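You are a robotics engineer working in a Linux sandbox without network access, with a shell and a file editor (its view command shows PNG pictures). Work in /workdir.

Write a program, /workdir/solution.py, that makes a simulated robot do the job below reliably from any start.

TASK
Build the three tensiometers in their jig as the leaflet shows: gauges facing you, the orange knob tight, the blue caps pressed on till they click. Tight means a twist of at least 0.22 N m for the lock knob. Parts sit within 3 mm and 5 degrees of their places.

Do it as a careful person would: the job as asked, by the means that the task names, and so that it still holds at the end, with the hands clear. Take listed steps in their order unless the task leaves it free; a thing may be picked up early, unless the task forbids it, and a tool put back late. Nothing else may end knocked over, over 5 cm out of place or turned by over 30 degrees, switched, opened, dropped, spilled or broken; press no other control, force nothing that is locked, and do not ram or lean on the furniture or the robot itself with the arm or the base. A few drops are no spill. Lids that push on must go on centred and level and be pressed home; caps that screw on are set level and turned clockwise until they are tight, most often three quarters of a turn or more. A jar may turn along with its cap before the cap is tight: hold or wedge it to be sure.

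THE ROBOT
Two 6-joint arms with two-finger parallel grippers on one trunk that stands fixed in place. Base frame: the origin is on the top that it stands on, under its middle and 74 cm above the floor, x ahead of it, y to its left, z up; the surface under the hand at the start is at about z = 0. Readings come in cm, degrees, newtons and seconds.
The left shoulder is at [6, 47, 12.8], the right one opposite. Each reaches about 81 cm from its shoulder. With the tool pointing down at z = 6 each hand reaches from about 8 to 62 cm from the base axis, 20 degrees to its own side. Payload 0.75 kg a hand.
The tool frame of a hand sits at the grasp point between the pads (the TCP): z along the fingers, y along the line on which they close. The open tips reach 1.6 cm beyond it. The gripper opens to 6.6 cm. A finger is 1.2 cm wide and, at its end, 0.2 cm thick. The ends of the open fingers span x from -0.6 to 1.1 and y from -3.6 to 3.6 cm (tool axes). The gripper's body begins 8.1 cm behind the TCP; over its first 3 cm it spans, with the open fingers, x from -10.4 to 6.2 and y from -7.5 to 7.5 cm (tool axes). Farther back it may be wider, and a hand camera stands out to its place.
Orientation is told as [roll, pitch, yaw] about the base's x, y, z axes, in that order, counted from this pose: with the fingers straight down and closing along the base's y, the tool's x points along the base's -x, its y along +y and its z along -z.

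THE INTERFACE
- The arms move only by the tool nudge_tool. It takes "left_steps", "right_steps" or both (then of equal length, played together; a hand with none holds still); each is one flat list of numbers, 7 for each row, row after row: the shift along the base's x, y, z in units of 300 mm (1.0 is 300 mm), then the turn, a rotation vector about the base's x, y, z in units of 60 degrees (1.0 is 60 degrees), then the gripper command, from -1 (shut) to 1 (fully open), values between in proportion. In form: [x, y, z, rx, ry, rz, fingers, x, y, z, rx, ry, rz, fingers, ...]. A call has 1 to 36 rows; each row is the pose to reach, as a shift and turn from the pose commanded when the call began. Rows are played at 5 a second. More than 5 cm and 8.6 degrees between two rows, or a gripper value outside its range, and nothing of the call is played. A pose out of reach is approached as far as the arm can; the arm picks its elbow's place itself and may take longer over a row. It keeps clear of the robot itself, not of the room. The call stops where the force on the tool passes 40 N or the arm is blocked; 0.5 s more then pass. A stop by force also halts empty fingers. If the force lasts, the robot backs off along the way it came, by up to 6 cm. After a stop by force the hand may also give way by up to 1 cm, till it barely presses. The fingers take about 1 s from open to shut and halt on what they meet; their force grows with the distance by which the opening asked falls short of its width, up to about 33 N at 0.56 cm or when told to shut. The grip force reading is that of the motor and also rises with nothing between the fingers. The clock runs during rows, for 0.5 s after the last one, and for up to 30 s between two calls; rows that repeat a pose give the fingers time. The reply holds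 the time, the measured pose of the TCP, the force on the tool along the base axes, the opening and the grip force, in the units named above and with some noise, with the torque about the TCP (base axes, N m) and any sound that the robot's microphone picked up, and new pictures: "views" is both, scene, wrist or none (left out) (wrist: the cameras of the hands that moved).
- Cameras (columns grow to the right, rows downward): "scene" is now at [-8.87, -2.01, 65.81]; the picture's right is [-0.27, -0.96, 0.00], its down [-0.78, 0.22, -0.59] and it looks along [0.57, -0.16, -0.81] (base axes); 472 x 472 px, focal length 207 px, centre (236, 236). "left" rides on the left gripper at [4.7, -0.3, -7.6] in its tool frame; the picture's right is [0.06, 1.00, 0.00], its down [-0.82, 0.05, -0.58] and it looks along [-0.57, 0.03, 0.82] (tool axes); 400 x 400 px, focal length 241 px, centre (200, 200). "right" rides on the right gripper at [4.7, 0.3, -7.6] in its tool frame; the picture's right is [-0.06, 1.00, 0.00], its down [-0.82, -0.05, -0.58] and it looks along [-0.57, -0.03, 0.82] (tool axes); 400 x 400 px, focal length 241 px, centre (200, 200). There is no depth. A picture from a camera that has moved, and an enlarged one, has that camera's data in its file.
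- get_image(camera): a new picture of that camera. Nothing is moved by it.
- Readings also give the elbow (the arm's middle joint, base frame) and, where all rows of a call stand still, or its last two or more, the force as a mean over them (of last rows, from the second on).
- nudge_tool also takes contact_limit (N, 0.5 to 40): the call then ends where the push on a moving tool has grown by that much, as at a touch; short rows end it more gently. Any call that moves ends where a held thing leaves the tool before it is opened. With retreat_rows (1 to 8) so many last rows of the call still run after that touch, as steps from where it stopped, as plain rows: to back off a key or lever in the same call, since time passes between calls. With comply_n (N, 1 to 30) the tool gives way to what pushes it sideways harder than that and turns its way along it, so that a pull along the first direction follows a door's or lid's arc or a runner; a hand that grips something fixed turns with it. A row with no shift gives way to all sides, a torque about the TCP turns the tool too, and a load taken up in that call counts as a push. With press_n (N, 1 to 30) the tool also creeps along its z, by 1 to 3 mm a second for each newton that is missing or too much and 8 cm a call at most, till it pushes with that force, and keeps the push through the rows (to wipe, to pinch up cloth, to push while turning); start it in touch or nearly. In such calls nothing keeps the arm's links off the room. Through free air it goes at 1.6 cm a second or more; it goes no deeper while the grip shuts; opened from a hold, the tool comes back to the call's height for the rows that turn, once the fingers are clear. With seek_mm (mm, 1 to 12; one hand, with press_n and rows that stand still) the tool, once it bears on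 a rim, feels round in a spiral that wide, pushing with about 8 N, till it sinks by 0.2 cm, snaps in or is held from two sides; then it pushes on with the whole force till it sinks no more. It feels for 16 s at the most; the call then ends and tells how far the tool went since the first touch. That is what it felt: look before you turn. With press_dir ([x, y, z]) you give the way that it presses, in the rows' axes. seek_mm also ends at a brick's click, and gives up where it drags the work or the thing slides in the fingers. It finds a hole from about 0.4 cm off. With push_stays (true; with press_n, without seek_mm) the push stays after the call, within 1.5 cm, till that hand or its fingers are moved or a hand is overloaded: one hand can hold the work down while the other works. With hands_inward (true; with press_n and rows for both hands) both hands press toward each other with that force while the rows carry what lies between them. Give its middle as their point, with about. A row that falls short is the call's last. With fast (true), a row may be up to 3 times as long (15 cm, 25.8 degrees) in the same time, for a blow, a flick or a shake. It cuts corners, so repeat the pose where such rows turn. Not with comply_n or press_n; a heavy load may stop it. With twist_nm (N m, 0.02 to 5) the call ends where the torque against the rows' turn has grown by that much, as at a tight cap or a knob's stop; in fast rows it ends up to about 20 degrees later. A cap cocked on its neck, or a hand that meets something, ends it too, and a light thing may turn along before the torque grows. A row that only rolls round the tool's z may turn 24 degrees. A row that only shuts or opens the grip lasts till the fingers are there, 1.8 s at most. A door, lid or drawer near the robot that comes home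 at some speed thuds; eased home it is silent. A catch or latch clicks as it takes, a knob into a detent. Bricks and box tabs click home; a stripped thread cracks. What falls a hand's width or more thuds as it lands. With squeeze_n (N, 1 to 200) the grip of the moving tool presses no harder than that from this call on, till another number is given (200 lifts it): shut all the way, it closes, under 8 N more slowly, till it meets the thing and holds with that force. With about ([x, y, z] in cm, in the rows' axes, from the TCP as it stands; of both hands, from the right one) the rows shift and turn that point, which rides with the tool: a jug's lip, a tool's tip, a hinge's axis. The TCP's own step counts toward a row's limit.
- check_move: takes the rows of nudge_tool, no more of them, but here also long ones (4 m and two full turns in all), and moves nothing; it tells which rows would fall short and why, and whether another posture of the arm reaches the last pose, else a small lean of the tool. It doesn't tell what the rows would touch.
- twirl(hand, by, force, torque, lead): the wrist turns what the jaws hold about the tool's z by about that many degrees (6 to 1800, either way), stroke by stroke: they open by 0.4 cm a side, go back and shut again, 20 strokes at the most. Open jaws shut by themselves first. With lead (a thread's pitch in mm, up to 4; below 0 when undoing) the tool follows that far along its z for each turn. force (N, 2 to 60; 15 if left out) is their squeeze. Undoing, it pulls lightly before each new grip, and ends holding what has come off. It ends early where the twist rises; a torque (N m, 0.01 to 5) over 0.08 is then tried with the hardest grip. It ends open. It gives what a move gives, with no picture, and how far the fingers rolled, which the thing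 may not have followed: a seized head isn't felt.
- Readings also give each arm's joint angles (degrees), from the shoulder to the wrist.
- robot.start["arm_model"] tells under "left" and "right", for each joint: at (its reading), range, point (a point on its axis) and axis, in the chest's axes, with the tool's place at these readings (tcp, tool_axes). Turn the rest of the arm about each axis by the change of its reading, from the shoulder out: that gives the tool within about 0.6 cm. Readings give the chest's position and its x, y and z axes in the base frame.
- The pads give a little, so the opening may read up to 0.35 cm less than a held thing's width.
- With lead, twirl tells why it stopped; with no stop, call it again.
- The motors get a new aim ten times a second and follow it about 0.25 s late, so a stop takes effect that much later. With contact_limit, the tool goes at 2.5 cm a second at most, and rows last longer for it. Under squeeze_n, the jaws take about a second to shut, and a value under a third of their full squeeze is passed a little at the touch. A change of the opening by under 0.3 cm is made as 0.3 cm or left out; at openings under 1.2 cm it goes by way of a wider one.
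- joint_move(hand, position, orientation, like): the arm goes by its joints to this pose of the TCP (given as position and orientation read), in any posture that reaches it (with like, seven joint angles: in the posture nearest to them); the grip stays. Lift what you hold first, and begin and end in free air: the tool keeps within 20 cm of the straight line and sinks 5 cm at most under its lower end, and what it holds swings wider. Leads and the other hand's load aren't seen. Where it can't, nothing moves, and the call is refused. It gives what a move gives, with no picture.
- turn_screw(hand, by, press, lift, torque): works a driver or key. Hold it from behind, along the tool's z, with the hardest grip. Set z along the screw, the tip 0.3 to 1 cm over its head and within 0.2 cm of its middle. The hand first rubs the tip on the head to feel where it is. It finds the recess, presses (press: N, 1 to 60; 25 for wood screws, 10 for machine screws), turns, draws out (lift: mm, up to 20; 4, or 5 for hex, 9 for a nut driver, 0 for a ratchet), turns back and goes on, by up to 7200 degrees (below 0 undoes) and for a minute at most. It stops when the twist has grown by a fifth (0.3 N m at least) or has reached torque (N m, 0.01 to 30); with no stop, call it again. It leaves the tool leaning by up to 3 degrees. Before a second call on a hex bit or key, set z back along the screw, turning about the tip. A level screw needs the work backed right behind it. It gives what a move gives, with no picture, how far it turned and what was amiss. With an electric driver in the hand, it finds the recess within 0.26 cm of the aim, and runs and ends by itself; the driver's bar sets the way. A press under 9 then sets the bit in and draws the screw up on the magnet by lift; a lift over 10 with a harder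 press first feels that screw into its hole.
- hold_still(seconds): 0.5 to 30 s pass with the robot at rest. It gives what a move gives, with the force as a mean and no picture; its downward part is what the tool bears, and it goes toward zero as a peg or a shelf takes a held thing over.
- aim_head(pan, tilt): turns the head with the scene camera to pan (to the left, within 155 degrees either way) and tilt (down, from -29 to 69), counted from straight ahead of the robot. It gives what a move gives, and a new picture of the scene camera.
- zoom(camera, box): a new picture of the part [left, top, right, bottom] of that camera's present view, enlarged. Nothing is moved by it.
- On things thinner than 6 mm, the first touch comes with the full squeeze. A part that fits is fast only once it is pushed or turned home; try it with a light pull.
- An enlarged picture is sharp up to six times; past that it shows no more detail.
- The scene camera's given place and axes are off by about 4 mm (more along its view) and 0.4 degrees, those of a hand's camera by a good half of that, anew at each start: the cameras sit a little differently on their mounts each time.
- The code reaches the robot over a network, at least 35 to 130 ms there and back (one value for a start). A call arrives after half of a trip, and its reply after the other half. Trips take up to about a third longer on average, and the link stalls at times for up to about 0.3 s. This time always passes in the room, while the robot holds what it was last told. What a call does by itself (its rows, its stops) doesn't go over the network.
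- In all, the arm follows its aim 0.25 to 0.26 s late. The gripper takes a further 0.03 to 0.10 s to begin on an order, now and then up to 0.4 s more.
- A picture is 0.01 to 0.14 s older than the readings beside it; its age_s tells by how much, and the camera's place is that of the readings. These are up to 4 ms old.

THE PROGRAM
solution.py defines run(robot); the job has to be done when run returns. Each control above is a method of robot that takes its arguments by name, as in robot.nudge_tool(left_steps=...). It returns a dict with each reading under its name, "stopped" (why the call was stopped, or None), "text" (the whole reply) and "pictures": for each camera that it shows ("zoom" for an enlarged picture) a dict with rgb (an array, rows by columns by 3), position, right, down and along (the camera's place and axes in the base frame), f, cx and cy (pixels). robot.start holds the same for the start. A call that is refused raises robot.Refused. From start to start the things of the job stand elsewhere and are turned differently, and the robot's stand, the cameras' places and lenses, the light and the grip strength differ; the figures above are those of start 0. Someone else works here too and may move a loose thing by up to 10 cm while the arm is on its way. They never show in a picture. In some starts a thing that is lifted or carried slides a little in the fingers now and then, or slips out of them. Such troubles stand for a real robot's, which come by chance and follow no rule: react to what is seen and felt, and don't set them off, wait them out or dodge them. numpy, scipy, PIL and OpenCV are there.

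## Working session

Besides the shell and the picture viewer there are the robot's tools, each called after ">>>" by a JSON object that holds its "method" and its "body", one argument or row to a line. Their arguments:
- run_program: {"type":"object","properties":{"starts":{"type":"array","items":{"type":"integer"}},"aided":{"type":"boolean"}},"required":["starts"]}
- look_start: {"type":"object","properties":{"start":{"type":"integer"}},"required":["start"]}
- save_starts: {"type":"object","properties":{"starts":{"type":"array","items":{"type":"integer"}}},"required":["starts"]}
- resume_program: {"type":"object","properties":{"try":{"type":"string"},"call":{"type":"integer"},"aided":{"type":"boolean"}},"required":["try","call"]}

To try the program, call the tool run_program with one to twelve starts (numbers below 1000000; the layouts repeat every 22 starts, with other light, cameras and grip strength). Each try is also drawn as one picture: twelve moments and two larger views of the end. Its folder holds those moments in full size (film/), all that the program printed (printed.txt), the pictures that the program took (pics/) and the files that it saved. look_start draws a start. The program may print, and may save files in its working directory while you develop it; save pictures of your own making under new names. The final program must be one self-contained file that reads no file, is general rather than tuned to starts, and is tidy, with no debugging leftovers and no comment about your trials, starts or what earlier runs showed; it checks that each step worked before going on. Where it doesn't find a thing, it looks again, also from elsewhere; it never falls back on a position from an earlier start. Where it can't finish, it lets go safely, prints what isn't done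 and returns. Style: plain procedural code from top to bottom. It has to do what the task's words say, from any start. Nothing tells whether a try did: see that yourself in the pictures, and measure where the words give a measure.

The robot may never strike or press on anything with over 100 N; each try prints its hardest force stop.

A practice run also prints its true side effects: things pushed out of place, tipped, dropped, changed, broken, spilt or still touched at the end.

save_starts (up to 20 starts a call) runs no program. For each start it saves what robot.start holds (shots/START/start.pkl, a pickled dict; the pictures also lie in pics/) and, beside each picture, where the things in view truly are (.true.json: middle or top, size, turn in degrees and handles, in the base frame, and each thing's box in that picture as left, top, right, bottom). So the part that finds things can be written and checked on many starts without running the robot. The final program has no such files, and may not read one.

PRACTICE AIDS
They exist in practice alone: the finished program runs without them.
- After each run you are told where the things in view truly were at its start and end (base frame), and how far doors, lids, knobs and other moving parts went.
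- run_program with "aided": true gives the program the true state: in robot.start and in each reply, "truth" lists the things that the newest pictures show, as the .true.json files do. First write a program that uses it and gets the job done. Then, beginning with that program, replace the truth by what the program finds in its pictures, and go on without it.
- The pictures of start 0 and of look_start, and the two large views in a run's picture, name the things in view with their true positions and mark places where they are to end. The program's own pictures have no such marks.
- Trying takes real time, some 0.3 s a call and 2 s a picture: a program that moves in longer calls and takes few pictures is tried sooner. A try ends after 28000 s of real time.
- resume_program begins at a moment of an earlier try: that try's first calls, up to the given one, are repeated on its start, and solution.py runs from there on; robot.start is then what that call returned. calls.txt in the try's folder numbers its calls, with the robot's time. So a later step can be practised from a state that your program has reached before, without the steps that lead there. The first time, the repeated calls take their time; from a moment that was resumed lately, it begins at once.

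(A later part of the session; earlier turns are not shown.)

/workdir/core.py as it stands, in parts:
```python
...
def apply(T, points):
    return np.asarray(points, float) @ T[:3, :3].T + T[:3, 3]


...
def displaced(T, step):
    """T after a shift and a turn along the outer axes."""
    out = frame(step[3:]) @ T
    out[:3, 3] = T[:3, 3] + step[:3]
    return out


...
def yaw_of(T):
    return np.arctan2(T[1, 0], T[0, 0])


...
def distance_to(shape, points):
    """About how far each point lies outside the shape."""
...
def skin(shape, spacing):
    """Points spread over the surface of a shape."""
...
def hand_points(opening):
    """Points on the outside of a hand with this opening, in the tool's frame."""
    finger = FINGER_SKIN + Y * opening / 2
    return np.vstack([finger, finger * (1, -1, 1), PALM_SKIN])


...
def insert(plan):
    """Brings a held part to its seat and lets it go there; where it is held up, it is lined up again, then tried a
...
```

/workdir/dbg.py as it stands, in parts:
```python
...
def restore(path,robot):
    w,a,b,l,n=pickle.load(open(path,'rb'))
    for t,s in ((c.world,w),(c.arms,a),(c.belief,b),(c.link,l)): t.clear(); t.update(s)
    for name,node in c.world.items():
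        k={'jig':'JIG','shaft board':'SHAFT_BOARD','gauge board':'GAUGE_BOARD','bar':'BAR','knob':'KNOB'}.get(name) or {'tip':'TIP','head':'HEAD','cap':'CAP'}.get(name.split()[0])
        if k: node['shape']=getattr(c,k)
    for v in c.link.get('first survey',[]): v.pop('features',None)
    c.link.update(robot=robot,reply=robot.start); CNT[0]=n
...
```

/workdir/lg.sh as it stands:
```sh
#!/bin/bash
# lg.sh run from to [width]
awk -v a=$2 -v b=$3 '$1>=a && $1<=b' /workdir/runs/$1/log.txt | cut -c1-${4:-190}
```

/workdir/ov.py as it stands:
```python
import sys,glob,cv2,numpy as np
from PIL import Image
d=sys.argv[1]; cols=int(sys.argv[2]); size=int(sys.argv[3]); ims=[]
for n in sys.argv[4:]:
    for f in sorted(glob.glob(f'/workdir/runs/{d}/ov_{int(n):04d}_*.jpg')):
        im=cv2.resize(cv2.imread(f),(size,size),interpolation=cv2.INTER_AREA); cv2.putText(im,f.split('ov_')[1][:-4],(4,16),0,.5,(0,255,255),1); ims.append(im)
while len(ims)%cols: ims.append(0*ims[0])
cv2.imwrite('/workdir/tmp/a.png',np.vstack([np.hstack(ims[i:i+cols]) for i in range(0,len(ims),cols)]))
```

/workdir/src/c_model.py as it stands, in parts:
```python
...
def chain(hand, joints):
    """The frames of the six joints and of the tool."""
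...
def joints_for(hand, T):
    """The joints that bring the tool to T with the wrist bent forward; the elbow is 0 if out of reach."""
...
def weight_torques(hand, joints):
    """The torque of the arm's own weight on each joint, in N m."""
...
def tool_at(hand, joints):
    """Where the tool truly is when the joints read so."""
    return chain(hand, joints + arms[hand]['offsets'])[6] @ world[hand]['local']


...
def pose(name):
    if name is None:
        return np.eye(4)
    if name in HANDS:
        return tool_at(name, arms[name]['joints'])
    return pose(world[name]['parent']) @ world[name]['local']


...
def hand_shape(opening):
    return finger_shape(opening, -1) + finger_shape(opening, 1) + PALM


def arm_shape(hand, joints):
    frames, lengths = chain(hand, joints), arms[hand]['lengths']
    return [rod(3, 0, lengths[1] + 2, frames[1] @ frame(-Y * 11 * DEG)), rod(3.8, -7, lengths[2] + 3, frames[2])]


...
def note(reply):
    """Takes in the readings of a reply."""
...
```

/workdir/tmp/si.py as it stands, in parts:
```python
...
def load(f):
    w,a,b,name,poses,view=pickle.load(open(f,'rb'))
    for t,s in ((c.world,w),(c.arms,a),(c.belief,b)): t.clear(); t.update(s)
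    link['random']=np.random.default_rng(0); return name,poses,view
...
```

View /workdir/tmp/a.png

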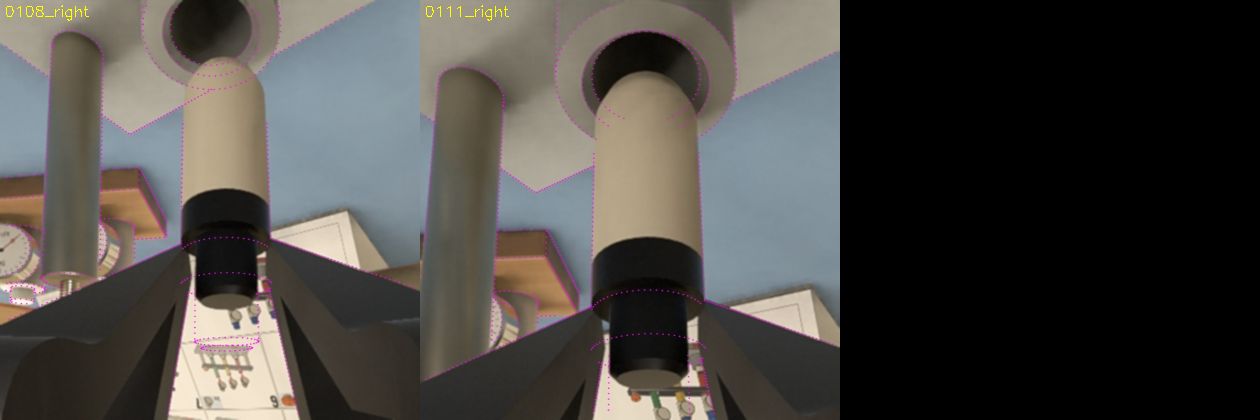

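```bash
cd /workdir && ls runs/041_start45 | head -50; cat dbg.py
```

```text
calls.txt
cp_tip_0.pkl
cp_tip_1.pkl
cp_tip_2.pkl
film
film.png
log.pkl
log.txt
ov_0018_right.jpg
ov_0021_right.jpg
ov_0024_right.jpg
ov_0028_left.jpg
ov_0031_left.jpg
ov_0034_left.jpg
ov_0037_left.jpg
ov_0039_left.jpg
ov_0047_left.jpg
ov_0048_scene.jpg
ov_0050_left.jpg
ov_0064_left.jpg
ov_0065_scene.jpg
ov_0068_left.jpg
ov_0070_left.jpg
ov_0075_left.jpg
ov_0076_scene.jpg
ov_0079_left.jpg
ov_0096_left.jpg
ov_0097_scene.jpg
ov_0101_right.jpg
ov_0103_right.jpg
ov_0108_right.jpg
ov_0109_scene.jpg
ov_0111_right.jpg
ov_0130_right.jpg
ov_0132_right.jpg
ov_0139_right.jpg
ov_0149_right.jpg
ov_0156_right.jpg
ov_0163_right.jpg
ov_0173_right.jpg
ov_0180_right.jpg
ov_0183_right.jpg
ov_0190_right.jpg
ov_0213_right.jpg
ov_0220_right.jpg
ov_0227_right.jpg
pics
printed.txt
si_0124_169.pkl
si_0124_170.pkl
import numpy as np, cv2, pickle, glob
from PIL import Image
import core as c
np.set_printoptions(precision=2,suppress=True,linewidth=170)
def overlay(view,names=None,scale=2,gamma=.8):
    im=cv2.resize((255*(view['smooth'].clip(0,255)/255.)**gamma).astype('u1'),None,fx=scale,fy=scale,interpolation=cv2.INTER_CUBIC)
    for n in (names if names is not None else [n for n,x in c.world.items() if x['shape']]):
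        T=c.pose(n); P,D=c.visible_edges(view,n,T)
        for u in c.project(view,c.apply(c.inv(c.pose(view['camera']))@T,P)):
            cv2.circle(im,tuple(np.round(((u+.5)*scale-.5)*16).astype(int).tolist()),12,(255,0,255),-1,cv2.LINE_AA,4)
    return im
def sheet(ims,out='/workdir/tmp/a.png',cols=3,size=560):
    ims=[cv2.resize(i,(size,size),interpolation=cv2.INTER_AREA) for i in ims]
    while len(ims)%cols: ims.append(0*ims[0])
    Image.fromarray(np.vstack([np.hstack(ims[i:i+cols]) for i in range(0,len(ims),cols)])).save(out)
class Fake:
    def __init__(s,st): s.start=st
LOG=[]; CNT=[0]; LIMIT=[1200]
class Enough(Exception): pass
class Rec:
    def __init__(s,robot):
        s.robot=robot; s.start=robot.start; s.Refused=robot.Refused; LOG.append(dict(call='start',args={},r=robot.start,n=0))
    def __getattr__(s,name):
        def f(**kw):
            if CNT[0]>LIMIT[0]: raise Enough()
            pre={h:(a['joints'].copy(),a.get('aim',a['joints']).copy()) for h,a in c.arms.items()}
            r=getattr(s.robot,name)(**kw); CNT[0]+=1
            LOG.append(dict(call=name,args=kw,r={k:v for k,v in r.items() if k!='pictures'},n=CNT[0],pre=pre))
            if r.get('stopped'): say('STOPPED',r['stopped'])
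            for line in r['text'].split('\n'):
                if not line.startswith(('stops so far','t:','left_','right_','chest','head pan','left joints','right joints')) and name!='zoom' and line.strip(): say('  text:',line[:300])
            return r
        return f
OUT=[]
def say(*a):
    line='%d '%CNT[0]+' '.join('%.2f'%x if isinstance(x,float) else str(x) for x in a); OUT.append(line)
    open('log.txt','a').write(line+'\n')
def dump():
    for e in LOG: e['r']={k:v for k,v in e['r'].items() if k!='pictures'}
    pickle.dump(LOG,open('log.pkl','wb')); pickle.dump(STAT,open('stat.pkl','wb'))
LAST={}
def hook(save=True):
    m0,t0,s0=c.match,c.track,c.snap
    def match(view,name,T,cov): LAST[name]=f=m0(view,name,T,cov); return f
    def track(view,name,within=None):
        r=t0(view,name,within); f=LAST[name]
        if f: say('   track',view['camera'],name,r,'n',f['count'],'fit %.2f col %.2f'%(f['fit'],f['colour']),'step',f['step']*[1,1,1,57.3,57.3,57.3])
        return r
    c.match,c.track=match,track
def shot(view,tag='',names=None):
    cv2.imwrite('ov_%04d_%s.jpg'%(CNT[0],tag.replace(' ','_')),overlay(view,names)[...,::-1])
def d6(A,B): return c.difference(A,B)*[1,1,1,57.3,57.3,57.3]
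def truth(name):
    key={'tip':'porous','shaft':'tensiometer shaft','bar':'steady','knob':'knob','head':'gauge head','cap':'filler'}
    k=[v for w,v in key.items() if w in name.split()]
    if 'board' in name: k=[name]
    ts=[x for x in (LOG[-1]['r'].get('truth') or []) if k and k[0] in x['name']]
    if not ts: return ''
    h={'porous':3.25,'steady':.6,'knob':1.1,'gauge head':2.71,'filler':.9}.get(k[0]) or c.SHAFT_LENGTH.get(name.split()[0],3)/2
    m=c.apply(c.pose(name),(0,0,h)); t=min(ts,key=lambda x:c.norm(np.array(x['centre'])-m))
    return 'truth-est %s tilt %s/%.1f yaw %s/%.1f'%(np.array(t['centre'])-m,t.get('tilt'),c.tilt_of(c.pose(name))*57.3,t.get('yaw'),c.yaw_of(c.pose(name))*57.3)
def trace(pics=True):
    """Logs the core's steps."""
    def wrap(n,after):
        f0=getattr(c,n)
        def f(*a,**k): r=f0(*a,**k); after(r,*a,**k); return r
        setattr(c,n,f)
    m0=c.match
    def match(view,name,T,cov): LAST[name]=f=m0(view,name,T,cov); return f
    c.match=match; VIEW=[None]
    def snapped(v,*a,**k): VIEW[0]=v
    wrap('snap',snapped)
    def looked(r,camera,names,points=None):
        say('look',camera,' | '.join('%s %s%s'%(n,{True:'+',False:'NO',None:'?'}[r[n]],' %.2f,%.2f d%.2f'%(LAST[n]['fit'],LAST[n]['colour'],c.norm(LAST[n]['step'][:3])) if LAST.get(n) else '') for n in names if r[n] is not None or len(names)<4),truth(names[-1]) if len(names)<9 else '')
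        if pics: shot(VIEW[0],camera)
    wrap('look',looked)
    def went(r,hand,goal,pace=0,push=None,**k):
        L=c.load_of(hand); R=c.link['reply']
        p=c.world[L]['local'][:3,3] if L else c.PAD
        say('  move',hand[0],'' if r else 'FAILED','miss',c.apply(c.pose(hand),p)-c.apply(goal,p),'%.1fdeg'%(c.norm(d6(c.pose(hand),goal)[3:])),'push',push if push is None else float(push),'F',R[hand+'_contact_force'],'h %.2f'%c.height_of(L) if L in c.SEATS else '','gap',R[hand+'_finger_gap'])
    wrap('move',went)
    wrap('travel',lambda r,hand,goal: say('travel',hand,r,'t',c.link['reply']['t'],'q',(c.arms[hand]['joints']*57.3).round(0),'miss',d6(c.pose(hand),goal)[:3]))
    wrap('set_fingers',lambda r,hand,o: say('fingers',hand,o,c.link['reply'][hand+'_finger_gap'],c.link['reply'][hand+'_grip_force']))
    def planned(r,name,*a,**k):
        if not r: return say('PLAN',name,'none')
        g=lambda T:'(head %.0f lean %.0f z %.1f)'%(np.arctan2(-T[1,0],-T[0,0])*57.3,90-np.arcsin(np.clip(-T[2,2],-1,1))*57.3,T[2,3])
        say('PLAN',name,r['hand'],'at',c.pose(name)[:3,3],'tilt %.0f'%(c.tilt_of(c.pose(name))*57.3),g(c.pose(name)@r['take']),'RELAY %s %s'%(r['place'][:3,3],g(r['place']@r['hold'])) if 'place' in r else g(c.seat_of(name)@r['hold']),'spin %.0f'%(r.get('spin',0)*57.3),'w',r['width'])
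    wrap('plan_for',planned)
    nm=lambda a:[x['name'] if isinstance(x,dict) and 'name' in x else x for x in a if isinstance(x,str) or isinstance(x,dict) and 'name' in x]
    for n in ('take','lift','line_up','lower','insert','check','locate','tighten','straighten','press_home','turn_over','lay_down','find_again','turns_up_at','take_vantage'):
        wrap(n,lambda r,*a,n=n,**k: say(n.upper(),nm(a),r))
    wrap('sightings',lambda r,view,name,poses,t: r and say('SIGHT',view['camera'],name,len(poses),*['%.2f %s t%.0f y%.0f;'%(sc,T[:3,3].round(1),c.tilt_of(T)*57.3,c.yaw_of(T)*57.3) for sc,T,_ in sorted(r,key=lambda o:-o[0])[:3]]))
    wrap('adopt',lambda r,name,*a,**k: say('ADOPT',name,r,*((c.pose(name)[:3,3],'tilt %.0f yaw %.0f'%(c.tilt_of(c.pose(name))*57.3,c.yaw_of(c.pose(name))*57.3),'fit %.2f col %.2f'%(LAST[name]['fit'],LAST[name]['colour'])) if r else ())))
    s0=c.sightings
    def sightings(view,name,poses,t):
        if t>1 and len(poses): pickle.dump((c.world,c.arms,c.belief,name,poses,{k:v for k,v in view.items() if k!='features'}|{'maps':{}}),open('si_%04d_%d.pkl'%(CNT[0],len(OUT)),'wb'))
        return s0(view,name,poses,t)
    c.sightings=sightings
    f0=c.fit
    def fit(name):
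        checkpoint(name); r=f0(name); say('FIT',name,r,d6(c.pose(name),c.seat_of(name)),'t',c.link['reply']['t']); return r
    c.fit=fit
    t0=c.track
    def track(view,name,*a,**k):
        r=t0(view,name,*a,**k); f=LAST.get(name)
        if f and name not in c.HANDS:
            P,_=c.colour_probes(view,name,c.pose(name))
            if len(P)>3:
                F=c.sample(c.colour_features(view),c.project(view,c.apply(c.inv(c.pose(view['camera']))@c.pose(name),P)))-c.belief['mat'][view['camera']]
                STAT.append((CNT[0],view['camera'],name,r,f['fit'],f['colour'],f['count'],c.world[name]['parent'],F[::1+len(F)//40]))
        return r
    c.track=track
STAT=[]
def checkpoint(tag):
    say('CHECKPOINT',tag,CNT[0]); pickle.dump((c.world,c.arms,c.belief,{k:([{k:v for k,v in x.items() if k not in('features','light')}|{'maps':{}} for x in v] if k=='first survey' else v) for k,v in c.link.items() if k not in('robot','reply')},CNT[0]),open('cp_%s.pkl'%tag.replace(' ','_'),'wb'))
def restore(path,robot):
    w,a,b,l,n=pickle.load(open(path,'rb'))
    for t,s in ((c.world,w),(c.arms,a),(c.belief,b),(c.link,l)): t.clear(); t.update(s)
    for name,node in c.world.items():
        k={'jig':'JIG','shaft board':'SHAFT_BOARD','gauge board':'GAUGE_BOARD','bar':'BAR','knob':'KNOB'}.get(name) or {'tip':'TIP','head':'HEAD','cap':'CAP'}.get(name.split()[0])
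        if k: node['shape']=getattr(c,k)
    for v in c.link.get('first survey',[]): v.pop('features',None)
    c.link.update(robot=robot,reply=robot.start); CNT[0]=n
def pic(path):
    import json
    d=json.load(open(path[:-4]+'.json')); d['rgb']=np.array(Image.open(path).convert('RGB')); return d
def go_on(first,last=None):
    names=list(c.SEATS); names=names[names.index(first):names.index(last or first)+1]
    for name in names:
        if not any(c.fit(name) and c.finish(name) for _ in range(2)): say('GAVE UP',name); break
    for h in c.HANDS: c.park(h)
def dropper(which,seed):
    """Practice only: lets these parts fall once, part of the way to their seats."""
    t0=c.travel; rng=np.random.default_rng(seed); which=list(which)
    def travel(hand,goal):
        L=c.load_of(hand)
        if L in which:
            which.remove(L); f0=c.follow; frac=rng.uniform(.15,.85)
            c.follow=lambda hand,path,*a,**k: f0(hand,path[:max(1,int(len(path)*frac))],*a,**k)
            t0(hand,goal); c.follow=f0; say('DROP',L,frac,c.pose(L)[:3,3])
            w=c.arms[hand]['opening']; c.set_fingers(hand,w+1.2); c.set_fingers(hand,0); return False
        return t0(hand,goal)
    c.travel=travel

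def resume(robot,run,cp,call=None,lost=()):
    restore('/workdir/runs/%s/cp_%s.pkl'%(run,cp.replace(' ','_')),Rec(robot))
    if call is not None:
        CNT[0]=call; c.note(robot.start)
        for h,a in c.arms.items(): a['aim']=c.command_for(h,a['joints']); a['grip']=float(np.clip(a['opening']/3.3-1,-1,1))
        for n in lost: c.lose(n)
```

```bash
cd /workdir && ls runs/041_start45/pics | sed -n '60,80p'; ls tmp/*.py | tr '\n' ' '; grep -l -i replay tmp/*.py *.py; sed -n '106,112p' runs/041_start45/calls.txt | cut -c1-200
```

```text
097_zoom.png
116_zoom.json
116_zoom.png
117_zoom.json
117_zoom.png
122_zoom.json
122_zoom.png
125_zoom.json
125_zoom.png
131_zoom.json
131_zoom.png
132_zoom.json
132_zoom.png
134_zoom.json
134_zoom.png
146_zoom.json
146_zoom.png
147_zoom.json
147_zoom.png
148_zoom.json
148_zoom.png
tmp/armfit.py tmp/ba.py tmp/bav.py tmp/bav2.py tmp/body.py tmp/calib.py tmp/col.py tmp/cols.py tmp/colstat.py tmp/core_024.py tmp/core_025.py tmp/core_037.py tmp/dead.py tmp/fing.py tmp/fing2.py tmp/fit3.py tmp/fric.py tmp/fric2.py tmp/geo1.py tmp/geo2.py tmp/geo3.py tmp/geo4.py tmp/grip.py tmp/guard.py tmp/guard2.py tmp/harness.py tmp/hg.py tmp/jigpos.py tmp/layouts.py tmp/moved.py tmp/noise.py tmp/noise2.py tmp/plot.py tmp/rep9.py tmp/sc.py tmp/sc2.py tmp/sc3.py tmp/sc4.py tmp/sc5.py tmp/si.py tmp/si2.py tmp/si3.py tmp/si4.py tmp/si5.py tmp/slides.py tmp/sol_drop.py tmp/sol_full.py tmp/stops.py tmp/t35.py tmp/tfind.py tmp/tplan.py tmp/why.py tmp/calib.py
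106 183.5 s nudge_tool
107 191.2 s nudge_tool
108 191.2 s zoom
109 191.5 s zoom
110 192.8 s nudge_tool
111 192.8 s zoom
112 193.9 s nudge_tool
```

```bash
cd /workdir && for r in 56 64; do echo == $r; grep -n "DROP" runs/041_start$r/log.txt; awk '/DROP/{f=1} f' runs/041_start$r/log.txt | grep -v "^[0-9]*   move\|fingers" | cut -c1-200 | head -42; done
```

```text
== 56
374:292 DROP knob 0.66 [ 30.65 -42.01  11.8 ]
292 DROP knob 0.66 [ 30.65 -42.01  11.8 ]
294 INSERT ['knob'] False
295 LAY_DOWN ['knob'] None
296 travel right True t 482.30 q [  1. -18.  95.  -2.  92.  -1.] miss [ 0.08  0.09 -0.04]
299 SIGHT scene camera knob 684 0.68 [25.9  9.9 -0.4] t52 y-88; 0.61 [22.7 18.7  0.9] t39 y-167; 0.56 [24.6 25.2  2. ] t70 y59;
299 SIGHT scene camera knob 228 1.94 [ 18.2 -41.5   2. ] t178 y178; 1.69 [ 18.  -41.2  -0.1] t3 y0; 1.20 [ 18.5 -42.2   1.3] t82 y116;
299 SIGHT scene camera knob 202 1.95 [ 18.3 -41.6   1.8] t178 y179; 1.49 [ 18.  -41.1  -0.1] t2 y6; 1.18 [ 17.7 -40.4   0.4] t22 y-83;
301 travel right True t 506.20 q [ 25. -38. 131.  -2.  85.   0.] miss [-0.01 -0.13  0.07]
301 TAKE_VANTAGE ['right'] True
302 SIGHT right camera knob 115 1.43 [ 18.1 -41.4   1.8] t173 y-178; 1.37 [ 18.1 -41.4   1.9] t176 y177; 1.35 [ 18.1 -41.5  -0.7] t4 y-5;
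302 ADOPT knob True [ 18.12 -41.39   1.79] tilt 174 yaw -178 fit 0.78 col 1.00
302 FIND_AGAIN ['knob'] True
302 SIGHT scene camera cap 1 78 1.34 [ 19.5 -37.5   0.2] t2 y0; 0.95 [ 19.8 -37.9   1.4] t92 y-70; 0.93 [ 19.7 -37.9   1.4] t95 y109;
302 SIGHT scene camera cap 1 78 1.21 [ 19.5 -37.5   0.2] t2 y-2; 0.83 [ 19.5 -37.4   1.9] t177 y-174; 0.82 [ 19.9 -37.7   1.5] t95 y-3;
304 travel right True t 513.20 q [ 37. -25. 133.  -2.  72.   0.] miss [-0.17  0.04 -0.08]
304 TAKE_VANTAGE ['right'] True
305 SIGHT right camera cap 1 79 1.40 [ 19.5 -37.5   0. ] t0 y-9; 1.34 [ 19.5 -37.6   0. ] t0 y5;
305 ADOPT cap 1 True [ 19.49 -37.55  -0.  ] tilt 0 yaw -9 fit 0.78 col 1.00
305 FIND_AGAIN ['cap 1'] True
305 LOCATE ['knob'] True
305 PLAN knob none
306 travel right True t 519.90 q [  1. -18.  95.  -2.  93.  -0.] miss [-0.08  0.12 -0.05]
309 LOCATE ['knob'] True
309 PLAN knob none
312 SIGHT scene camera knob 684 0.85 [25.  23.8  0.8] t59 y63; 0.51 [32.6 19.8  1.6] t58 y88; 0.47 [24.8 25.2  2. ] t72 y58;
312 SIGHT scene camera knob 228 1.96 [ 18.2 -41.4   2. ] t178 y179; 1.67 [ 18.  -41.1  -0.1] t3 y2; 1.18 [ 18.6 -42.1   1.5] t91 y-105;
312 SIGHT scene camera knob 114 1.94 [ 18.3 -41.5   1.9] t178 y177; 1.58 [ 17.9 -41.   -0.1] t2 y-2; 1.23 [ 17.1 -39.9   0.9] t53 y-57;
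314 travel right True t 544.40 q [ 26. -37. 131.  -2.  84.   0.] miss [ 0.45  0.12 -0.11]
314 TAKE_VANTAGE ['right'] True
315 SIGHT right camera knob 115 1.79 [ 18.1 -41.4   1.6] t170 y-177; 1.78 [ 18.2 -41.4   1.5] t171 y179; 1.67 [ 18.1 -41.4   2. ] t177 y-173;
315 ADOPT knob True [ 18.16 -41.4    1.59] tilt 172 yaw -180 fit 0.86 col 1.00
315 FIND_AGAIN ['knob'] True
315 LOCATE ['knob'] True
315 PLAN knob none
316 travel right True t 550.50 q [  0. -18.  94.  -2.  93.  -1.] miss [-0.15 -0.13  0.29]
319 LOCATE ['knob'] True
319 PLAN knob none
322 LOCATE ['knob'] True
322 PLAN knob none
325 SIGHT scene camera knob 684 0.73 [24.9 23.9  0.9] t58 y66; 0.60 [24.7 25.3  1.9] t70 y-120; 0.58 [22.9 18.5  0.9] t41 y-173;
325 SIGHT scene camera knob 228 2.04 [ 18.2 -41.4   2. ] t178 y179; 1.71 [ 18.  -41.1  -0.1] t2 y2; 1.13 [ 18.6 -42.1   1.5] t92 y-51;
325 SIGHT scene camera knob 152 1.97 [ 18.3 -41.5   1.9] t178 y-176; 1.43 [ 18.  -41.1  -0.1] t1 y1; 1.28 [ 17.2 -39.9   0.9] t51 y-58;
== 64
368:287 DROP knob 0.81 [ 29.81 -36.03  15.67]
287 DROP knob 0.81 [ 29.81 -36.03  15.67]
288   text: heard: thud
289 INSERT ['knob'] False
290 LAY_DOWN ['knob'] None
291 travel right True t 437.40 q [ -1. -18.  95.   5.  93.  -1.] miss [0.13 0.07 0.17]
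294 TURNS_UP_AT ['knob'] False
294 SIGHT scene camera knob 684 0.88 [33.9  5.5  3. ] t59 y51; 0.84 [34.   5.6  3. ] t53 y32; 0.83 [35.1  4.5 -0.1] t51 y93;
294 SIGHT scene camera knob 456 1.53 [ 16.6 -43.1   0.3] t44 y33; 1.42 [ 16.6 -43.    0.3] t41 y10; 1.39 [ 16.8 -43.4   0.2] t45 y56;
294 SIGHT scene camera knob 190 1.77 [ 16.6 -43.    0.4] t44 y33; 1.68 [ 16.7 -43.2   0.3] t44 y56; 1.60 [ 16.6 -43.    0.3] t41 y8;
296 travel right True t 464.00 q [ 22. -41. 132.   4.  88.   1.] miss [ 0.19  0.07 -0.02]
296 TAKE_VANTAGE ['right'] True
297 SIGHT right camera knob 115 1.34 [ 16.9 -43.    0. ] t44 y63; 1.32 [ 16.8 -42.9  -0. ] t44 y34; 1.17 [ 16.7 -42.9   0.2] t45 y30;
297 ADOPT knob True [ 16.88 -42.94  -0.06] tilt 44 yaw 62 fit 0.75 col 1.00
297 FIND_AGAIN ['knob'] True
297 LOCATE ['knob'] True
297 PLAN knob none
298 travel right True t 471.90 q [ -1. -18.  95.   5.  93.  -1.] miss [-0.22  0.15  0.  ]
301 LOCATE ['knob'] True
302   text: right hand would fall short: row 1, 2, 3 (row 1: joint 6 at its end (1 is at the shoulder); short by 1.2 cm and 12.0 degrees; another posture of the arm reaches the last pose)
303   text: right hand would fall short: row 1, 2, 3 (row 1: joint 6 at its end (1 is at the shoulder); short by 1.2 cm and 12.0 degrees; another posture of the arm reaches the last pose)
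303 PLAN knob none
306 SIGHT scene camera knob 684 0.89 [33.9  5.5  3.1] t59 y32; 0.85 [34.1  5.5  2.9] t53 y49; 0.82 [34.9  4.8 -0.3] t43 y89;
306 SIGHT scene camera knob 456 1.64 [ 16.7 -43.    0.3] t41 y34; 1.54 [ 16.6 -42.9   0.3] t41 y8; 1.37 [ 16.8 -43.3   0.2] t44 y57;
306 SIGHT scene camera knob 114 1.77 [ 16.6 -43.1   0.4] t44 y32; 1.76 [ 16.6 -43.    0.4] t43 y5; 1.70 [ 16.8 -43.3   0.2] t44 y57;
308 travel right True t 500.40 q [ 23. -41. 131.   4.  88.   2.] miss [0.21 0.2  0.43]
308 TAKE_VANTAGE ['right'] True
309 SIGHT right camera knob 115 1.34 [ 16.8 -43.    0.1] t44 y65; 1.30 [ 16.8 -43.    0. ] t44 y35; 1.29 [ 16.8 -42.9   0.1] t45 y33;
309 ADOPT knob True [ 16.84 -42.97   0.  ] tilt 44 yaw 65 fit 0.78 col 1.00
309 FIND_AGAIN ['knob'] True
309 LOCATE ['knob'] True
309 PLAN knob none
310 travel right True t 508.10 q [ -2. -19.  96.   5.  92.  -2.] miss [-0.27 -0.16 -0.52]
313 LOCATE ['knob'] True
314   text: right hand would fall short: row 1, 2, 3 (row 1: joint 6 at its end (1 is at the shoulder); short by 1.2 cm and 12.0 degrees; another posture of the arm reaches the last pose)
315   text: right hand would fall short: row 1, 2, 3 (row 1: joint 6 at its end (1 is at the shoulder); short by 1.2 cm and 12.0 degrees; another posture of the arm reaches the last pose)
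315 PLAN knob none
318 LOCATE ['knob'] True
319   text: right hand would fall short: row 1, 2, 3 (row 1: joint 6 at its end (1 is at the shoulder); short by 1.2 cm and 12.0 degrees; another posture of the arm reaches the last pose)
320   text: right hand would fall short: row 1, 2, 3 (row 1: joint 6 at its end (1 is at the shoulder); short by 1.2 cm and 12.0 degrees; another posture of the arm reaches the last pose)
320 PLAN knob none
323 SIGHT scene camera knob 684 0.88 [33.9  5.6  3.1] t57 y28; 0.78 [34.   5.7  3. ] t54 y4; 0.74 [35.   4.8 -0.2] t43 y91;
323 SIGHT scene camera knob 456 1.54 [ 16.6 -43.    0.3] t42 y9; 1.49 [ 16.6 -43.1   0.4] t44 y33; 1.36 [ 16.8 -43.3   0.1] t44 y56;
```

```bash
cd /workdir && grep -n "DROP\|STOPPED\|STRAIGHTEN\|^[0-9]* FIT head\|FIT cap" runs/041_start65/log.txt | cut -c1-200 | grep -v torque; tail -45 runs/041_start65/log.txt | cut -c1-220
```

```text
158:115 DROP tip 2 0.18 [18.81 23.56 10.51]
611:529 FIT head 0 True [-0.02 -0.08 -0.02  1.01 -4.3  30.41] t 929.10
630:545 STRAIGHTEN ['head 0'] True
645:555 DROP head 1 0.51 [ 39.39 -23.99  17.93]
694:592 FIT head 1 True [-0.09 -0.13  0.01 -0.03 -3.64  0.06] t 1049.20
695:592 STRAIGHTEN ['head 1'] True
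735:624 FIT head 2 True [-0.26 -0.15 -0.01  0.47 -4.44  0.56] t 1093.80
736:624 STRAIGHTEN ['head 2'] True
784:663 FIT cap 0 True [ 0.04  0.12 -0.01  0.34 -3.73 -0.12] t 1147.60
823:693 FIT cap 1 True [ 0.03 -0.03  0.01  0.51 -3.64 -0.36] t 1194.80
828:695 STOPPED stopped in row 32 (right hand): the force on the tool passed its limit at 47 N (the readings are from after the stop); the commanded pose is now the measured one
872:730 FIT cap 2 True [ 0.01 -0.05  0.04 -0.51 -4.68  1.03] t 1258.60
876:732 STRAIGHTEN ['head 0'] True
877:732 STRAIGHTEN ['head 1'] True
893:745 STRAIGHTEN ['head 2'] False
713   move r  miss [0.08 0.02 0.04] 0.3deg push None F [3.6, 6.7, 3.2] h 1.29 gap 2.29
714   move r  miss [-0.   -0.12 -0.  ] 0.2deg push None F [3.5, 4.4, 1.8] h 1.25 gap 2.29
715   move r  miss [ 0.04 -0.02  0.03] 0.2deg push None F [-2.1, -4.4, -1.7] h 1.28 gap 2.29
715 LINE_UP ['cap 2'] True
716   move r  miss [0.06 0.04 0.07] 0.3deg push 0.00 F [0.7, -1.3, 1.2] h 1.00 gap 2.29
717   move r  miss [-0.03  0.13  0.17] 0.1deg push 0.00 F [3.7, 6.9, 1.9] h 0.82 gap 2.29
718   move r  miss [0.02 0.14 0.26] 0.2deg push 0.00 F [2.7, 5.9, 2.0] h 0.73 gap 2.29
719   move r  miss [-0.01  0.14 -0.  ] 0.1deg push 2.50 F [2.4, 6.1, 2.2] h 0.38 gap 2.29
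720   move r  miss [0.06 0.09 0.34] 0.4deg push 0.50 F [3.1, 6.3, 3.8] h 0.12 gap 2.29
721   move r  miss [0.09 0.15 0.46] 0.8deg push 0.00 F [3.2, 5.3, 4.6] h 0.11 gap 2.29
722   move r  miss [0.1  0.08 0.43] 0.6deg push 2.50 F [-0.5, -0.5, 7.7] h 0.08 gap 2.29
723   move r  miss [0.17 0.09 0.42] 0.6deg push 5.83 F [-1.6, -2.0, 8.4] h 0.07 gap 2.29
724   move r  miss [0.19 0.12 0.39] 0.6deg push 10.28 F [0.8, 0.5, 13.0] h 0.04 gap 2.29
725   text: heard: snap
725   move r  miss [ 0.11 -0.    0.25] 0.7deg push 16.20 F [3.5, 3.3, 10.5] h -0.10 gap 2.29
726 LOWER ['cap 2'] -0.10
727 fingers right 4.20 4.19 0.10
728   move r  miss [-0.13 -0.04 -0.02] 0.3deg push None F [-3.5, -7.7, -4.4]  gap 4.19
728 INSERT ['cap 2'] True
729 look right jig + 0.69,1.00 d0.03 | cap 2 + 0.69,0.95 d0.17 
730 look scene jig + 0.82,0.97 d0.05 | cap 2 + 0.83,1.00 d0.03 
730 CHECK ['right', 'cap 2'] True
730 FIT cap 2 True [ 0.01 -0.05  0.04 -0.51 -4.68  1.03] t 1258.60
730 PRESS_HOME ['cap 2'] True
731 travel right True t 1263.80 q [  1. -18.  95.  -1.  95.  -2.] miss [0.05 0.3  0.12]
732 look scene jig + 0.84,0.99 d0.02 | green shaft + 0.74,1.00 d0.01 | bar + 0.96,0.84 d0.02 | knob + 0.83,0.97 d0.03 | head 0 + 0.89,0.95 d0.02 | head 1 + 0.89,0.96 d0.03 | head 2 + 0.81,0.90 d0.02 | cap 0 + 0.85,0.98 d
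732 STRAIGHTEN ['head 0'] True
732 STRAIGHTEN ['head 1'] True
733 fingers right 4.80 4.78 0.10
734 travel right True t 1271.60 q [ 65.  25.  60. -19.  91.  69.] miss [ 0.03 -0.06 -0.1 ]
735 look right jig + 0.90,1.00 d0.01 | bar + 0.87,0.59 d0.02 | knob + 0.77,0.95 d0.01 | head 1 + 0.83,0.83 d0.04 | cap 1 + 0.83,1.00 d0.03 | head 2 + 0.81,0.84 d0.03 | cap 2 + 0.77,0.97 d0.02 
736   move r  miss [ 0.   -0.03 -0.03] 0.2deg push None F [0.6, -0.2, 2.5]  gap 4.78
737 look right jig + 0.91,1.00 d0.04 | head 2 + 0.79,0.79 d0.02 
738   move r  miss [-0.05  0.01 -0.14] 0.1deg push None F [1.5, 1.0, 2.7]  gap 4.78
739 fingers right 0 2.89 22.90
739 TAKE ['head 2'] True
740 look right head 2 + 0.77,0.79 d0.17 
741   move r  miss [ 0.06  0.07 -0.01] 0.3deg push 0.00 F [2.6, 8.1, 1.2] h -0.04 gap 2.89
742 fingers right 4.80 4.78 0.00
743   move r  miss [ 0.05 -0.11  0.07] 0.4deg push None F [-4.5, -6.4, -4.6]  gap 4.78
744 look right jig ? | head 2 + 0.83,0.86 d0.06 
745 look scene jig + 0.78,0.97 d0.03 | head 2 + 0.86,0.91 d0.04 
745 CHECK ['right', 'head 2'] False
745 STRAIGHTEN ['head 2'] False
746 travel right True t 1285.80 q [  1. -18.  95.  -1.  95.  -2.] miss [-0.01  0.12  0.23]
```

```bash
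cd /workdir && ./lg.sh 041_start65 690 702 200; grep -h "STRAIGHTEN\|FIT head" runs/041_start{49,50,51,52,53,54}/log.txt | grep "FIT head" | cut -c1-100; python3 ov.py 041_start65 3 420 732 735 740 744 745; tail -5 runs/041_start65/printed.txt
```

```text
690 fingers right 4.20 4.19 0.00
691   move r  miss [-0.05 -0.01 -0.03] 0.3deg push None F [0.0, -0.7, -2.9]  gap 4.19
691 INSERT ['cap 1'] True
692 look right jig + 0.94,0.93 d0.03 | cap 1 + 0.75,1.00 d0.18 
693 look scene jig + 0.79,0.98 d0.03 | cap 1 + 0.97,0.93 d0.04 
693 CHECK ['right', 'cap 1'] True
693 FIT cap 1 True [ 0.03 -0.03  0.01  0.51 -3.64 -0.36] t 1194.80
693 PRESS_HOME ['cap 1'] True
693 CHECKPOINT cap 2 693
693 PLAN cap 2 right at [ 23.37 -16.52  -0.  ] tilt 0 (head -30 lean 15 z 2.2) (head 15 lean 15 z 23.2) spin 0 w 2.40
694 fingers right 4.20 4.19 0.00
695 STOPPED stopped in row 32 (right hand): the force on the tool passed its limit at 47 N (the readings are from after the stop); the commanded pose is now the measured one
695   text: stopped in row 32 (right hand): the force on the tool passed its limit at 47 N (the readings are from after the stop); the commanded pose is now the measured one
695 travel right False t 1207.80 q [ 70.  14.  99. -18.  64. 104.] miss [0.37 2.63 6.85]
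695 TAKE ['cap 2'] False
696 travel right True t 1212.90 q [ -0. -19.  96.  -1.  94.  -3.] miss [-0.18 -0.17 -0.27]
699 LOCATE ['cap 2'] True
699 PLAN cap 2 right at [ 23.37 -16.51  -0.  ] tilt 0 (head -30 lean 15 z 2.2) (head 0 lean 15 z 23.2) spin 0 w 2.40
700 fingers right 4.20 4.19 0.10
701 travel right True t 1224.10 q [ 68.  21. 104. -18.  61. 105.] miss [ 0.11 -0.06  0.06]
702 look right cap 2 + 0.73,0.97 d0.13 
460 FIT head 0 True [-0.11  0.01 -0.   -0.   -2.8   0.34] t 890.60
485 FIT head 1 True [ 0.01 -0.    0.01  0.07 -3.79  0.22] t 928.10
516 FIT head 2 True [-0.03  0.02  0.03 -0.11 -3.    0.16] t 970.70
515 FIT head 0 True [-0.03  0.01  0.02 -0.15 -2.23 -0.03] t 1002.70
544 FIT head 1 True [-0.   -0.04  0.05 -0.06 -4.41  0.58] t 1045.20
571 FIT head 2 True [-0.18  0.02  0.01  0.16 -3.45 -0.23] t 1083.50
480 FIT head 0 True [-0.04  0.    0.02  0.28 -2.45  0.34] t 886.20
504 FIT head 1 True [-0.03 -0.    0.02  0.14 -3.06  0.37] t 921.90
531 FIT head 2 True [ 0.    0.02  0.02 -0.33 -2.98 -0.05] t 960.10
492 FIT head 0 True [-0.13 -0.08 -0.02  0.58 -4.33 -0.1 ] t 906.20
519 FIT head 1 True [-0.12 -0.01  0.01 -0.09 -3.56  0.39] t 946.60
550 FIT head 2 True [-0.13  0.01  0.04 -0.58 -4.31  0.5 ] t 988.60
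492 FIT head 0 True [-0.04 -0.04  0.04  0.55 -3.4   0.09] t 911.40
525 FIT head 1 True [-0.05 -0.01 -0.01  0.14 -2.84 -0.12] t 958.50
553 FIT head 2 True [-0.02 -0.    0.02 -0.12 -2.73 -0.32] t 998.80
505 FIT head 0 True [ 0.01  0.07  0.03 -0.32 -4.11 -0.08] t 938.40
532 FIT head 1 True [-0.12 -0.03 -0.04 -0.   -3.56 -0.13] t 978.80
556 FIT head 2 True [-0.14 -0.03 -0.02  0.01 -3.34 -0.11] t 1013.80
Not done: head 2
```

View /workdir/tmp/a.png

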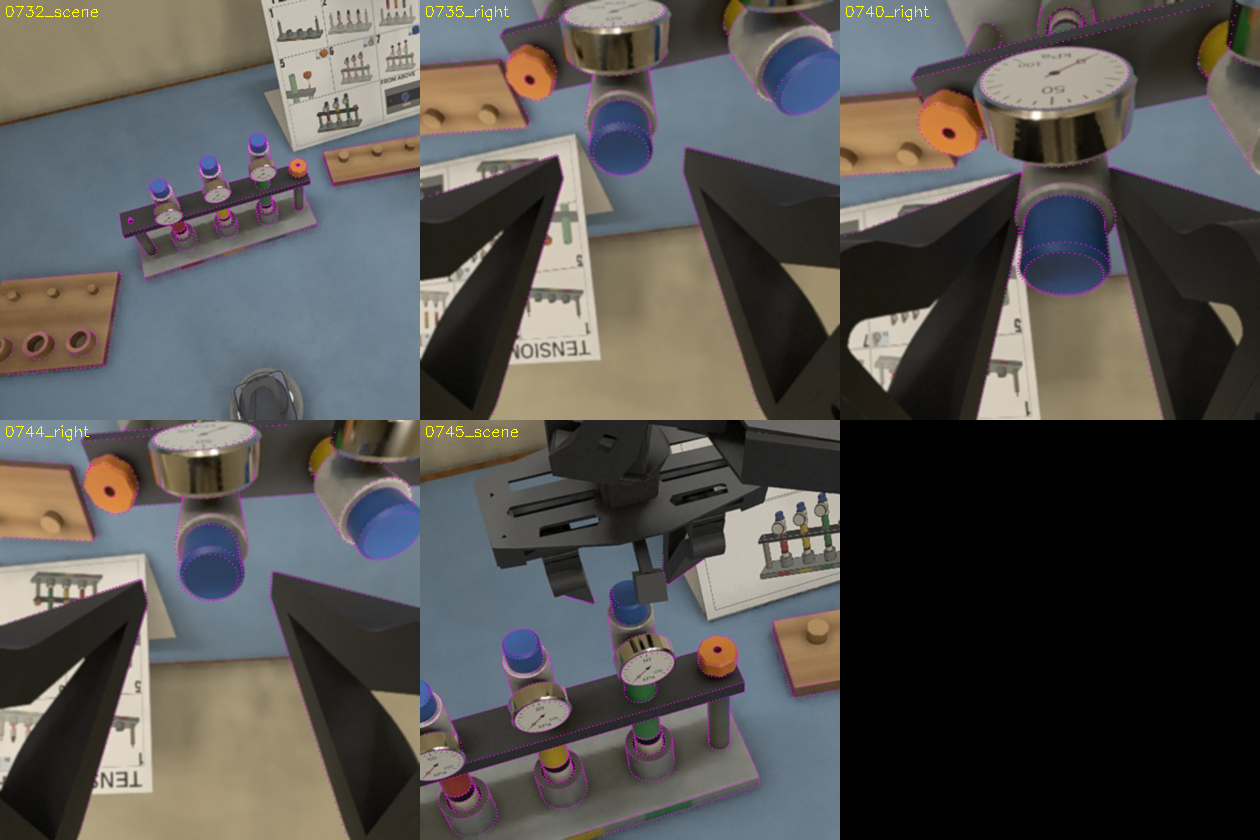

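```bash
cd /workdir && cat > tmp/t65.py <<'E'
import sys; sys.path.insert(0,'/workdir')
import pickle, numpy as np, dbg, core as c
L=pickle.load(open('runs/041_start65/log.pkl','rb'))
class R: 
    start=L[693]['r']
dbg.restore('runs/041_start65/cp_cap_2.pkl',R)
print(L[695]['r']['text'][:1500])
for n in ('jig','head 0','head 1','head 2','cap 0','cap 1','cap 2','bar'): print(n,c.pose(n)[:3,3].round(1),round(c.yaw_of(c.pose(n))*57.3))
c.note(L[694]['r']); print('start',c.pose('right')[:3,3], (c.arms['right']['joints']*57.3).round(0))
rows=np.array(L[695]['args']['right_steps']).reshape(-1,7)
A=c.chain('right',L[695]['pre']['right'][1])[6]
pts=c.hand_points(4.2)
for i,r in enumerate(rows):
    T=c.displaced(A,np.r_[r[:3]*30,r[3:6]*60*c.DEG]); q=c.joints_for('right',T); Tt=c.tool_at('right',q+c.SOFTNESS*c.weight_torques('right',q))
    if i>18:
        out={n:round(float(c.distance_to(c.world[n]['shape'],c.apply(c.inv(c.pose(n))@Tt,pts)).min()),1) for n in ('jig','bar','head 0','head 1','head 2','cap 0','cap 1')}
        arm={n:round(float(c.distance_to(c.arm_shape('right',q),c.apply(c.pose(n),c.skin(c.world[n]['shape'],.5))).min()),1) for n in ('head 2','cap 1','knob')}
        print(i+1,Tt[:3,3].round(1),(q*57.3).round(0),out,arm)
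c.note(L[695]['r']); T=c.pose('right'); print('stop',T.round(2))
for n in ('head 0','head 1','head 2','cap 1','bar'):
    P=c.apply(c.inv(T)@c.pose(n),c.skin(c.world[n]['shape'],.5)); d=c.distance_to(c.hand_shape(4.2)+c.HAND_CAMERA,P); print(n,d.min().round(2),P[d.argmin()].round(1))
E
OMP_NUM_THREADS=1 python3 tmp/t65.py; ls runs/041_start65/film
```

```text
t: 1207.8
left_position: [28.44, 47.23, 28.81]
left_orientation: [1.8, -8.3, -2.1]
left_contact_force: [-0.8, 0.1, -0.8]
left_wrist_torque: [0.03, 0.01, -0.02]
left_finger_gap: 4.76
left_grip_force: 0.1
left_joint angles: [0.8, -29.7, 0.0, 106.7, -1.6, 94.7, -1.4]
left_elbow: [-3.71, 47.08, 41.79]
right_position: [23.96, -14.53, 11.95]
right_orientation: [6.6, -15.6, -27.8]
right_contact_force: [0.2, -1.0, 1.6]
right_wrist_torque: [0.4, -0.19, -0.07]
right_finger_gap: 4.19
right_grip_force: 0.0
right_joint angles: [69.7, 2.7, 0.0, 109.8, -18.1, 64.0, 104.0]
right_elbow: [8.49, -40.1, 42.5]
right joints allow a turn about the tool's z of: [70.0, -270.0]
chest position: [0.01, 0.01, 12.82]
chest axes: [[1.0, 0.0, 0.0], [0.0, 1.0, 0.0], [0.0, 0.0, 1.0]]
head pan, tilt: [-20.0, 56.9]
stops so far: 1, the hardest at 47 N
stopped in row 32 (right hand): the force on the tool passed its limit at 47 N (the readings are from after the stop); the commanded pose is now the measured one
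jig [31.  -1.9  0. ] 0
head 0 [30.9  5.6 12.6] 0
head 1 [30.9 -1.9 14.5] -1
head 2 [30.9 -9.4 16.5] 1
cap 0 [30.6  5.7 17. ] 0
cap 1 [30.7 -1.9 19. ] 0
cap 2 [ 23.4 -16.5  -0. ] 0
bar [31.  -1.8 10.5] 0
start [30.66 -1.94 24.  ] [62. 22. 69. -2. 61. -1.]
20 [ 23.2 -16.6  24.6] [ 69.   9.  78. -15.  95.  95.] {'jig': 11.8, 'bar': 11.0, 'head 0': 19.5, 'head 1': 12.4, 'head 2': 5.6, 'cap 0': 19.3, 'cap 1': 12.6} {'head 2': 21.3, 'cap 1': 24.1, 'knob': 28.9}
21 [ 23.2 -16.6  22.9] [ 69.   9.  81. -15.  92.  96.] {'jig': 10.3, 'bar': 9.2, 'head 0': 18.5, 'head 1': 11.5, 'head 2': 4.8, 'cap 0': 18.2, 'cap 1': 11.8} {'head 2': 19.6, 'cap 1': 22.6, 'knob': 27.1}
22 [ 23.3 -16.5  20.5] [ 69.  10.  84. -15.  89.  97.] {'jig': 8.4, 'bar': 6.8, 'head 0': 16.6, 'head 1': 10.1, 'head 2': 3.8, 'cap 0': 16.6, 'cap 1': 10.7} {'head 2': 17.1, 'cap 1': 20.4, 'knob': 24.7}
23 [ 23.2 -16.5  18.7] [ 69.  11.  87. -15.  86.  97.] {'jig': 7.3, 'bar': 5.1, 'head 0': 15.6, 'head 1': 9.3, 'head 2': 3.3, 'cap 0': 15.8, 'cap 1': 9.6} {'head 2': 15.5, 'cap 1': 19.1, 'knob': 22.9}
24 [ 23.3 -16.6  17. ] [ 69.  11.  90. -16.  82.  98.] {'jig': 6.4, 'bar': 4.1, 'head 0': 14.6, 'head 1': 8.4, 'head 2': 2.7, 'cap 0': 15.1, 'cap 1': 8.7} {'head 2': 13.8, 'cap 1': 17.8, 'knob': 21.2}
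25 [ 23.3 -16.6  15.3] [ 69.  12.  92. -16.  79.  99.] {'jig': 5.9, 'bar': 3.8, 'head 0': 13.7, 'head 1': 7.4, 'head 2': 2.1, 'cap 0': 14.6, 'cap 1': 8.0} {'head 2': 12.3, 'cap 1': 16.7, 'knob': 19.5}
26 [ 23.3 -16.6  13.5] [ 69.  13.  95. -16.  76. 100.] {'jig': 5.5, 'bar': 3.5, 'head 0': 13.1, 'head 1': 6.5, 'head 2': 1.1, 'cap 0': 14.3, 'cap 1': 7.6} {'head 2': 10.8, 'cap 1': 15.8, 'knob': 17.9}
27 [ 23.3 -16.7  11.8] [ 69.  14.  97. -16.  73. 101.] {'jig': 5.2, 'bar': 3.3, 'head 0': 12.6, 'head 1': 5.9, 'head 2': -0.2, 'cap 0': 14.2, 'cap 1': 7.6} {'head 2': 9.5, 'cap 1': 14.9, 'knob': 16.3}
28 [ 23.3 -16.7  10. ] [ 69.  15.  99. -17.  70. 102.] {'jig': 4.9, 'bar': 3.1, 'head 0': 12.3, 'head 1': 5.7, 'head 2': -0.0, 'cap 0': 14.2, 'cap 1': 7.6} {'head 2': 8.2, 'cap 1': 14.1, 'knob': 14.7}
29 [ 23.3 -16.7   8.3] [ 69.  17. 101. -17.  67. 103.] {'jig': 4.6, 'bar': 2.5, 'head 0': 12.2, 'head 1': 5.7, 'head 2': 0.2, 'cap 0': 14.2, 'cap 1': 7.6} {'head 2': 7.1, 'cap 1': 13.3, 'knob': 13.2}
30 [ 23.3 -16.7   6.5] [ 69.  19. 102. -18.  64. 104.] {'jig': 3.0, 'bar': 2.3, 'head 0': 12.2, 'head 1': 5.7, 'head 2': 0.6, 'cap 0': 14.3, 'cap 1': 7.8} {'head 2': 6.1, 'cap 1': 12.5, 'knob': 11.8}
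31 [ 23.3 -16.7   4.8] [ 69.  20. 104. -18.  60. 105.] {'jig': 1.8, 'bar': 1.7, 'head 0': 12.2, 'head 1': 5.9, 'head 2': 1.7, 'cap 0': 14.5, 'cap 1': 8.3} {'head 2': 5.2, 'cap 1': 11.7, 'knob': 10.5}
32 [ 23.3 -16.7   4.8] [ 69.  20. 104. -18.  60. 105.] {'jig': 1.8, 'bar': 1.7, 'head 0': 12.2, 'head 1': 5.9, 'head 2': 1.7, 'cap 0': 14.5, 'cap 1': 8.3} {'head 2': 5.2, 'cap 1': 11.7, 'knob': 10.5}
33 [ 23.3 -16.7   4.8] [ 69.  20. 104. -18.  60. 105.] {'jig': 1.8, 'bar': 1.7, 'head 0': 12.2, 'head 1': 5.9, 'head 2': 1.7, 'cap 0': 14.5, 'cap 1': 8.3} {'head 2': 5.2, 'cap 1': 11.7, 'knob': 10.5}
stop [[ -0.83   0.47   0.29  23.84]
 [  0.5    0.87   0.01 -13.94]
 [ -0.25   0.15  -0.96  12.06]
 [  0.     0.     0.     1.  ]]
head 0 9.89 [ 5.3 17.4 -1.2]
head 1 4.03 [ 1.  11.5 -4.4]
head 2 0.53 [-3.2  4.9 -5.1]
cap 1 6.05 [-1.3 13.5 -4.7]
bar 3.07 [-3.   4.6  1.9]
00_0s.png
01_56s.png
02_92s.png
03_145s.png
04_210s.png
05_291s.png
06_409s.png
07_565s.png
08_746s.png
09_937s.png
10_1106s.png
11_1286s.png
```

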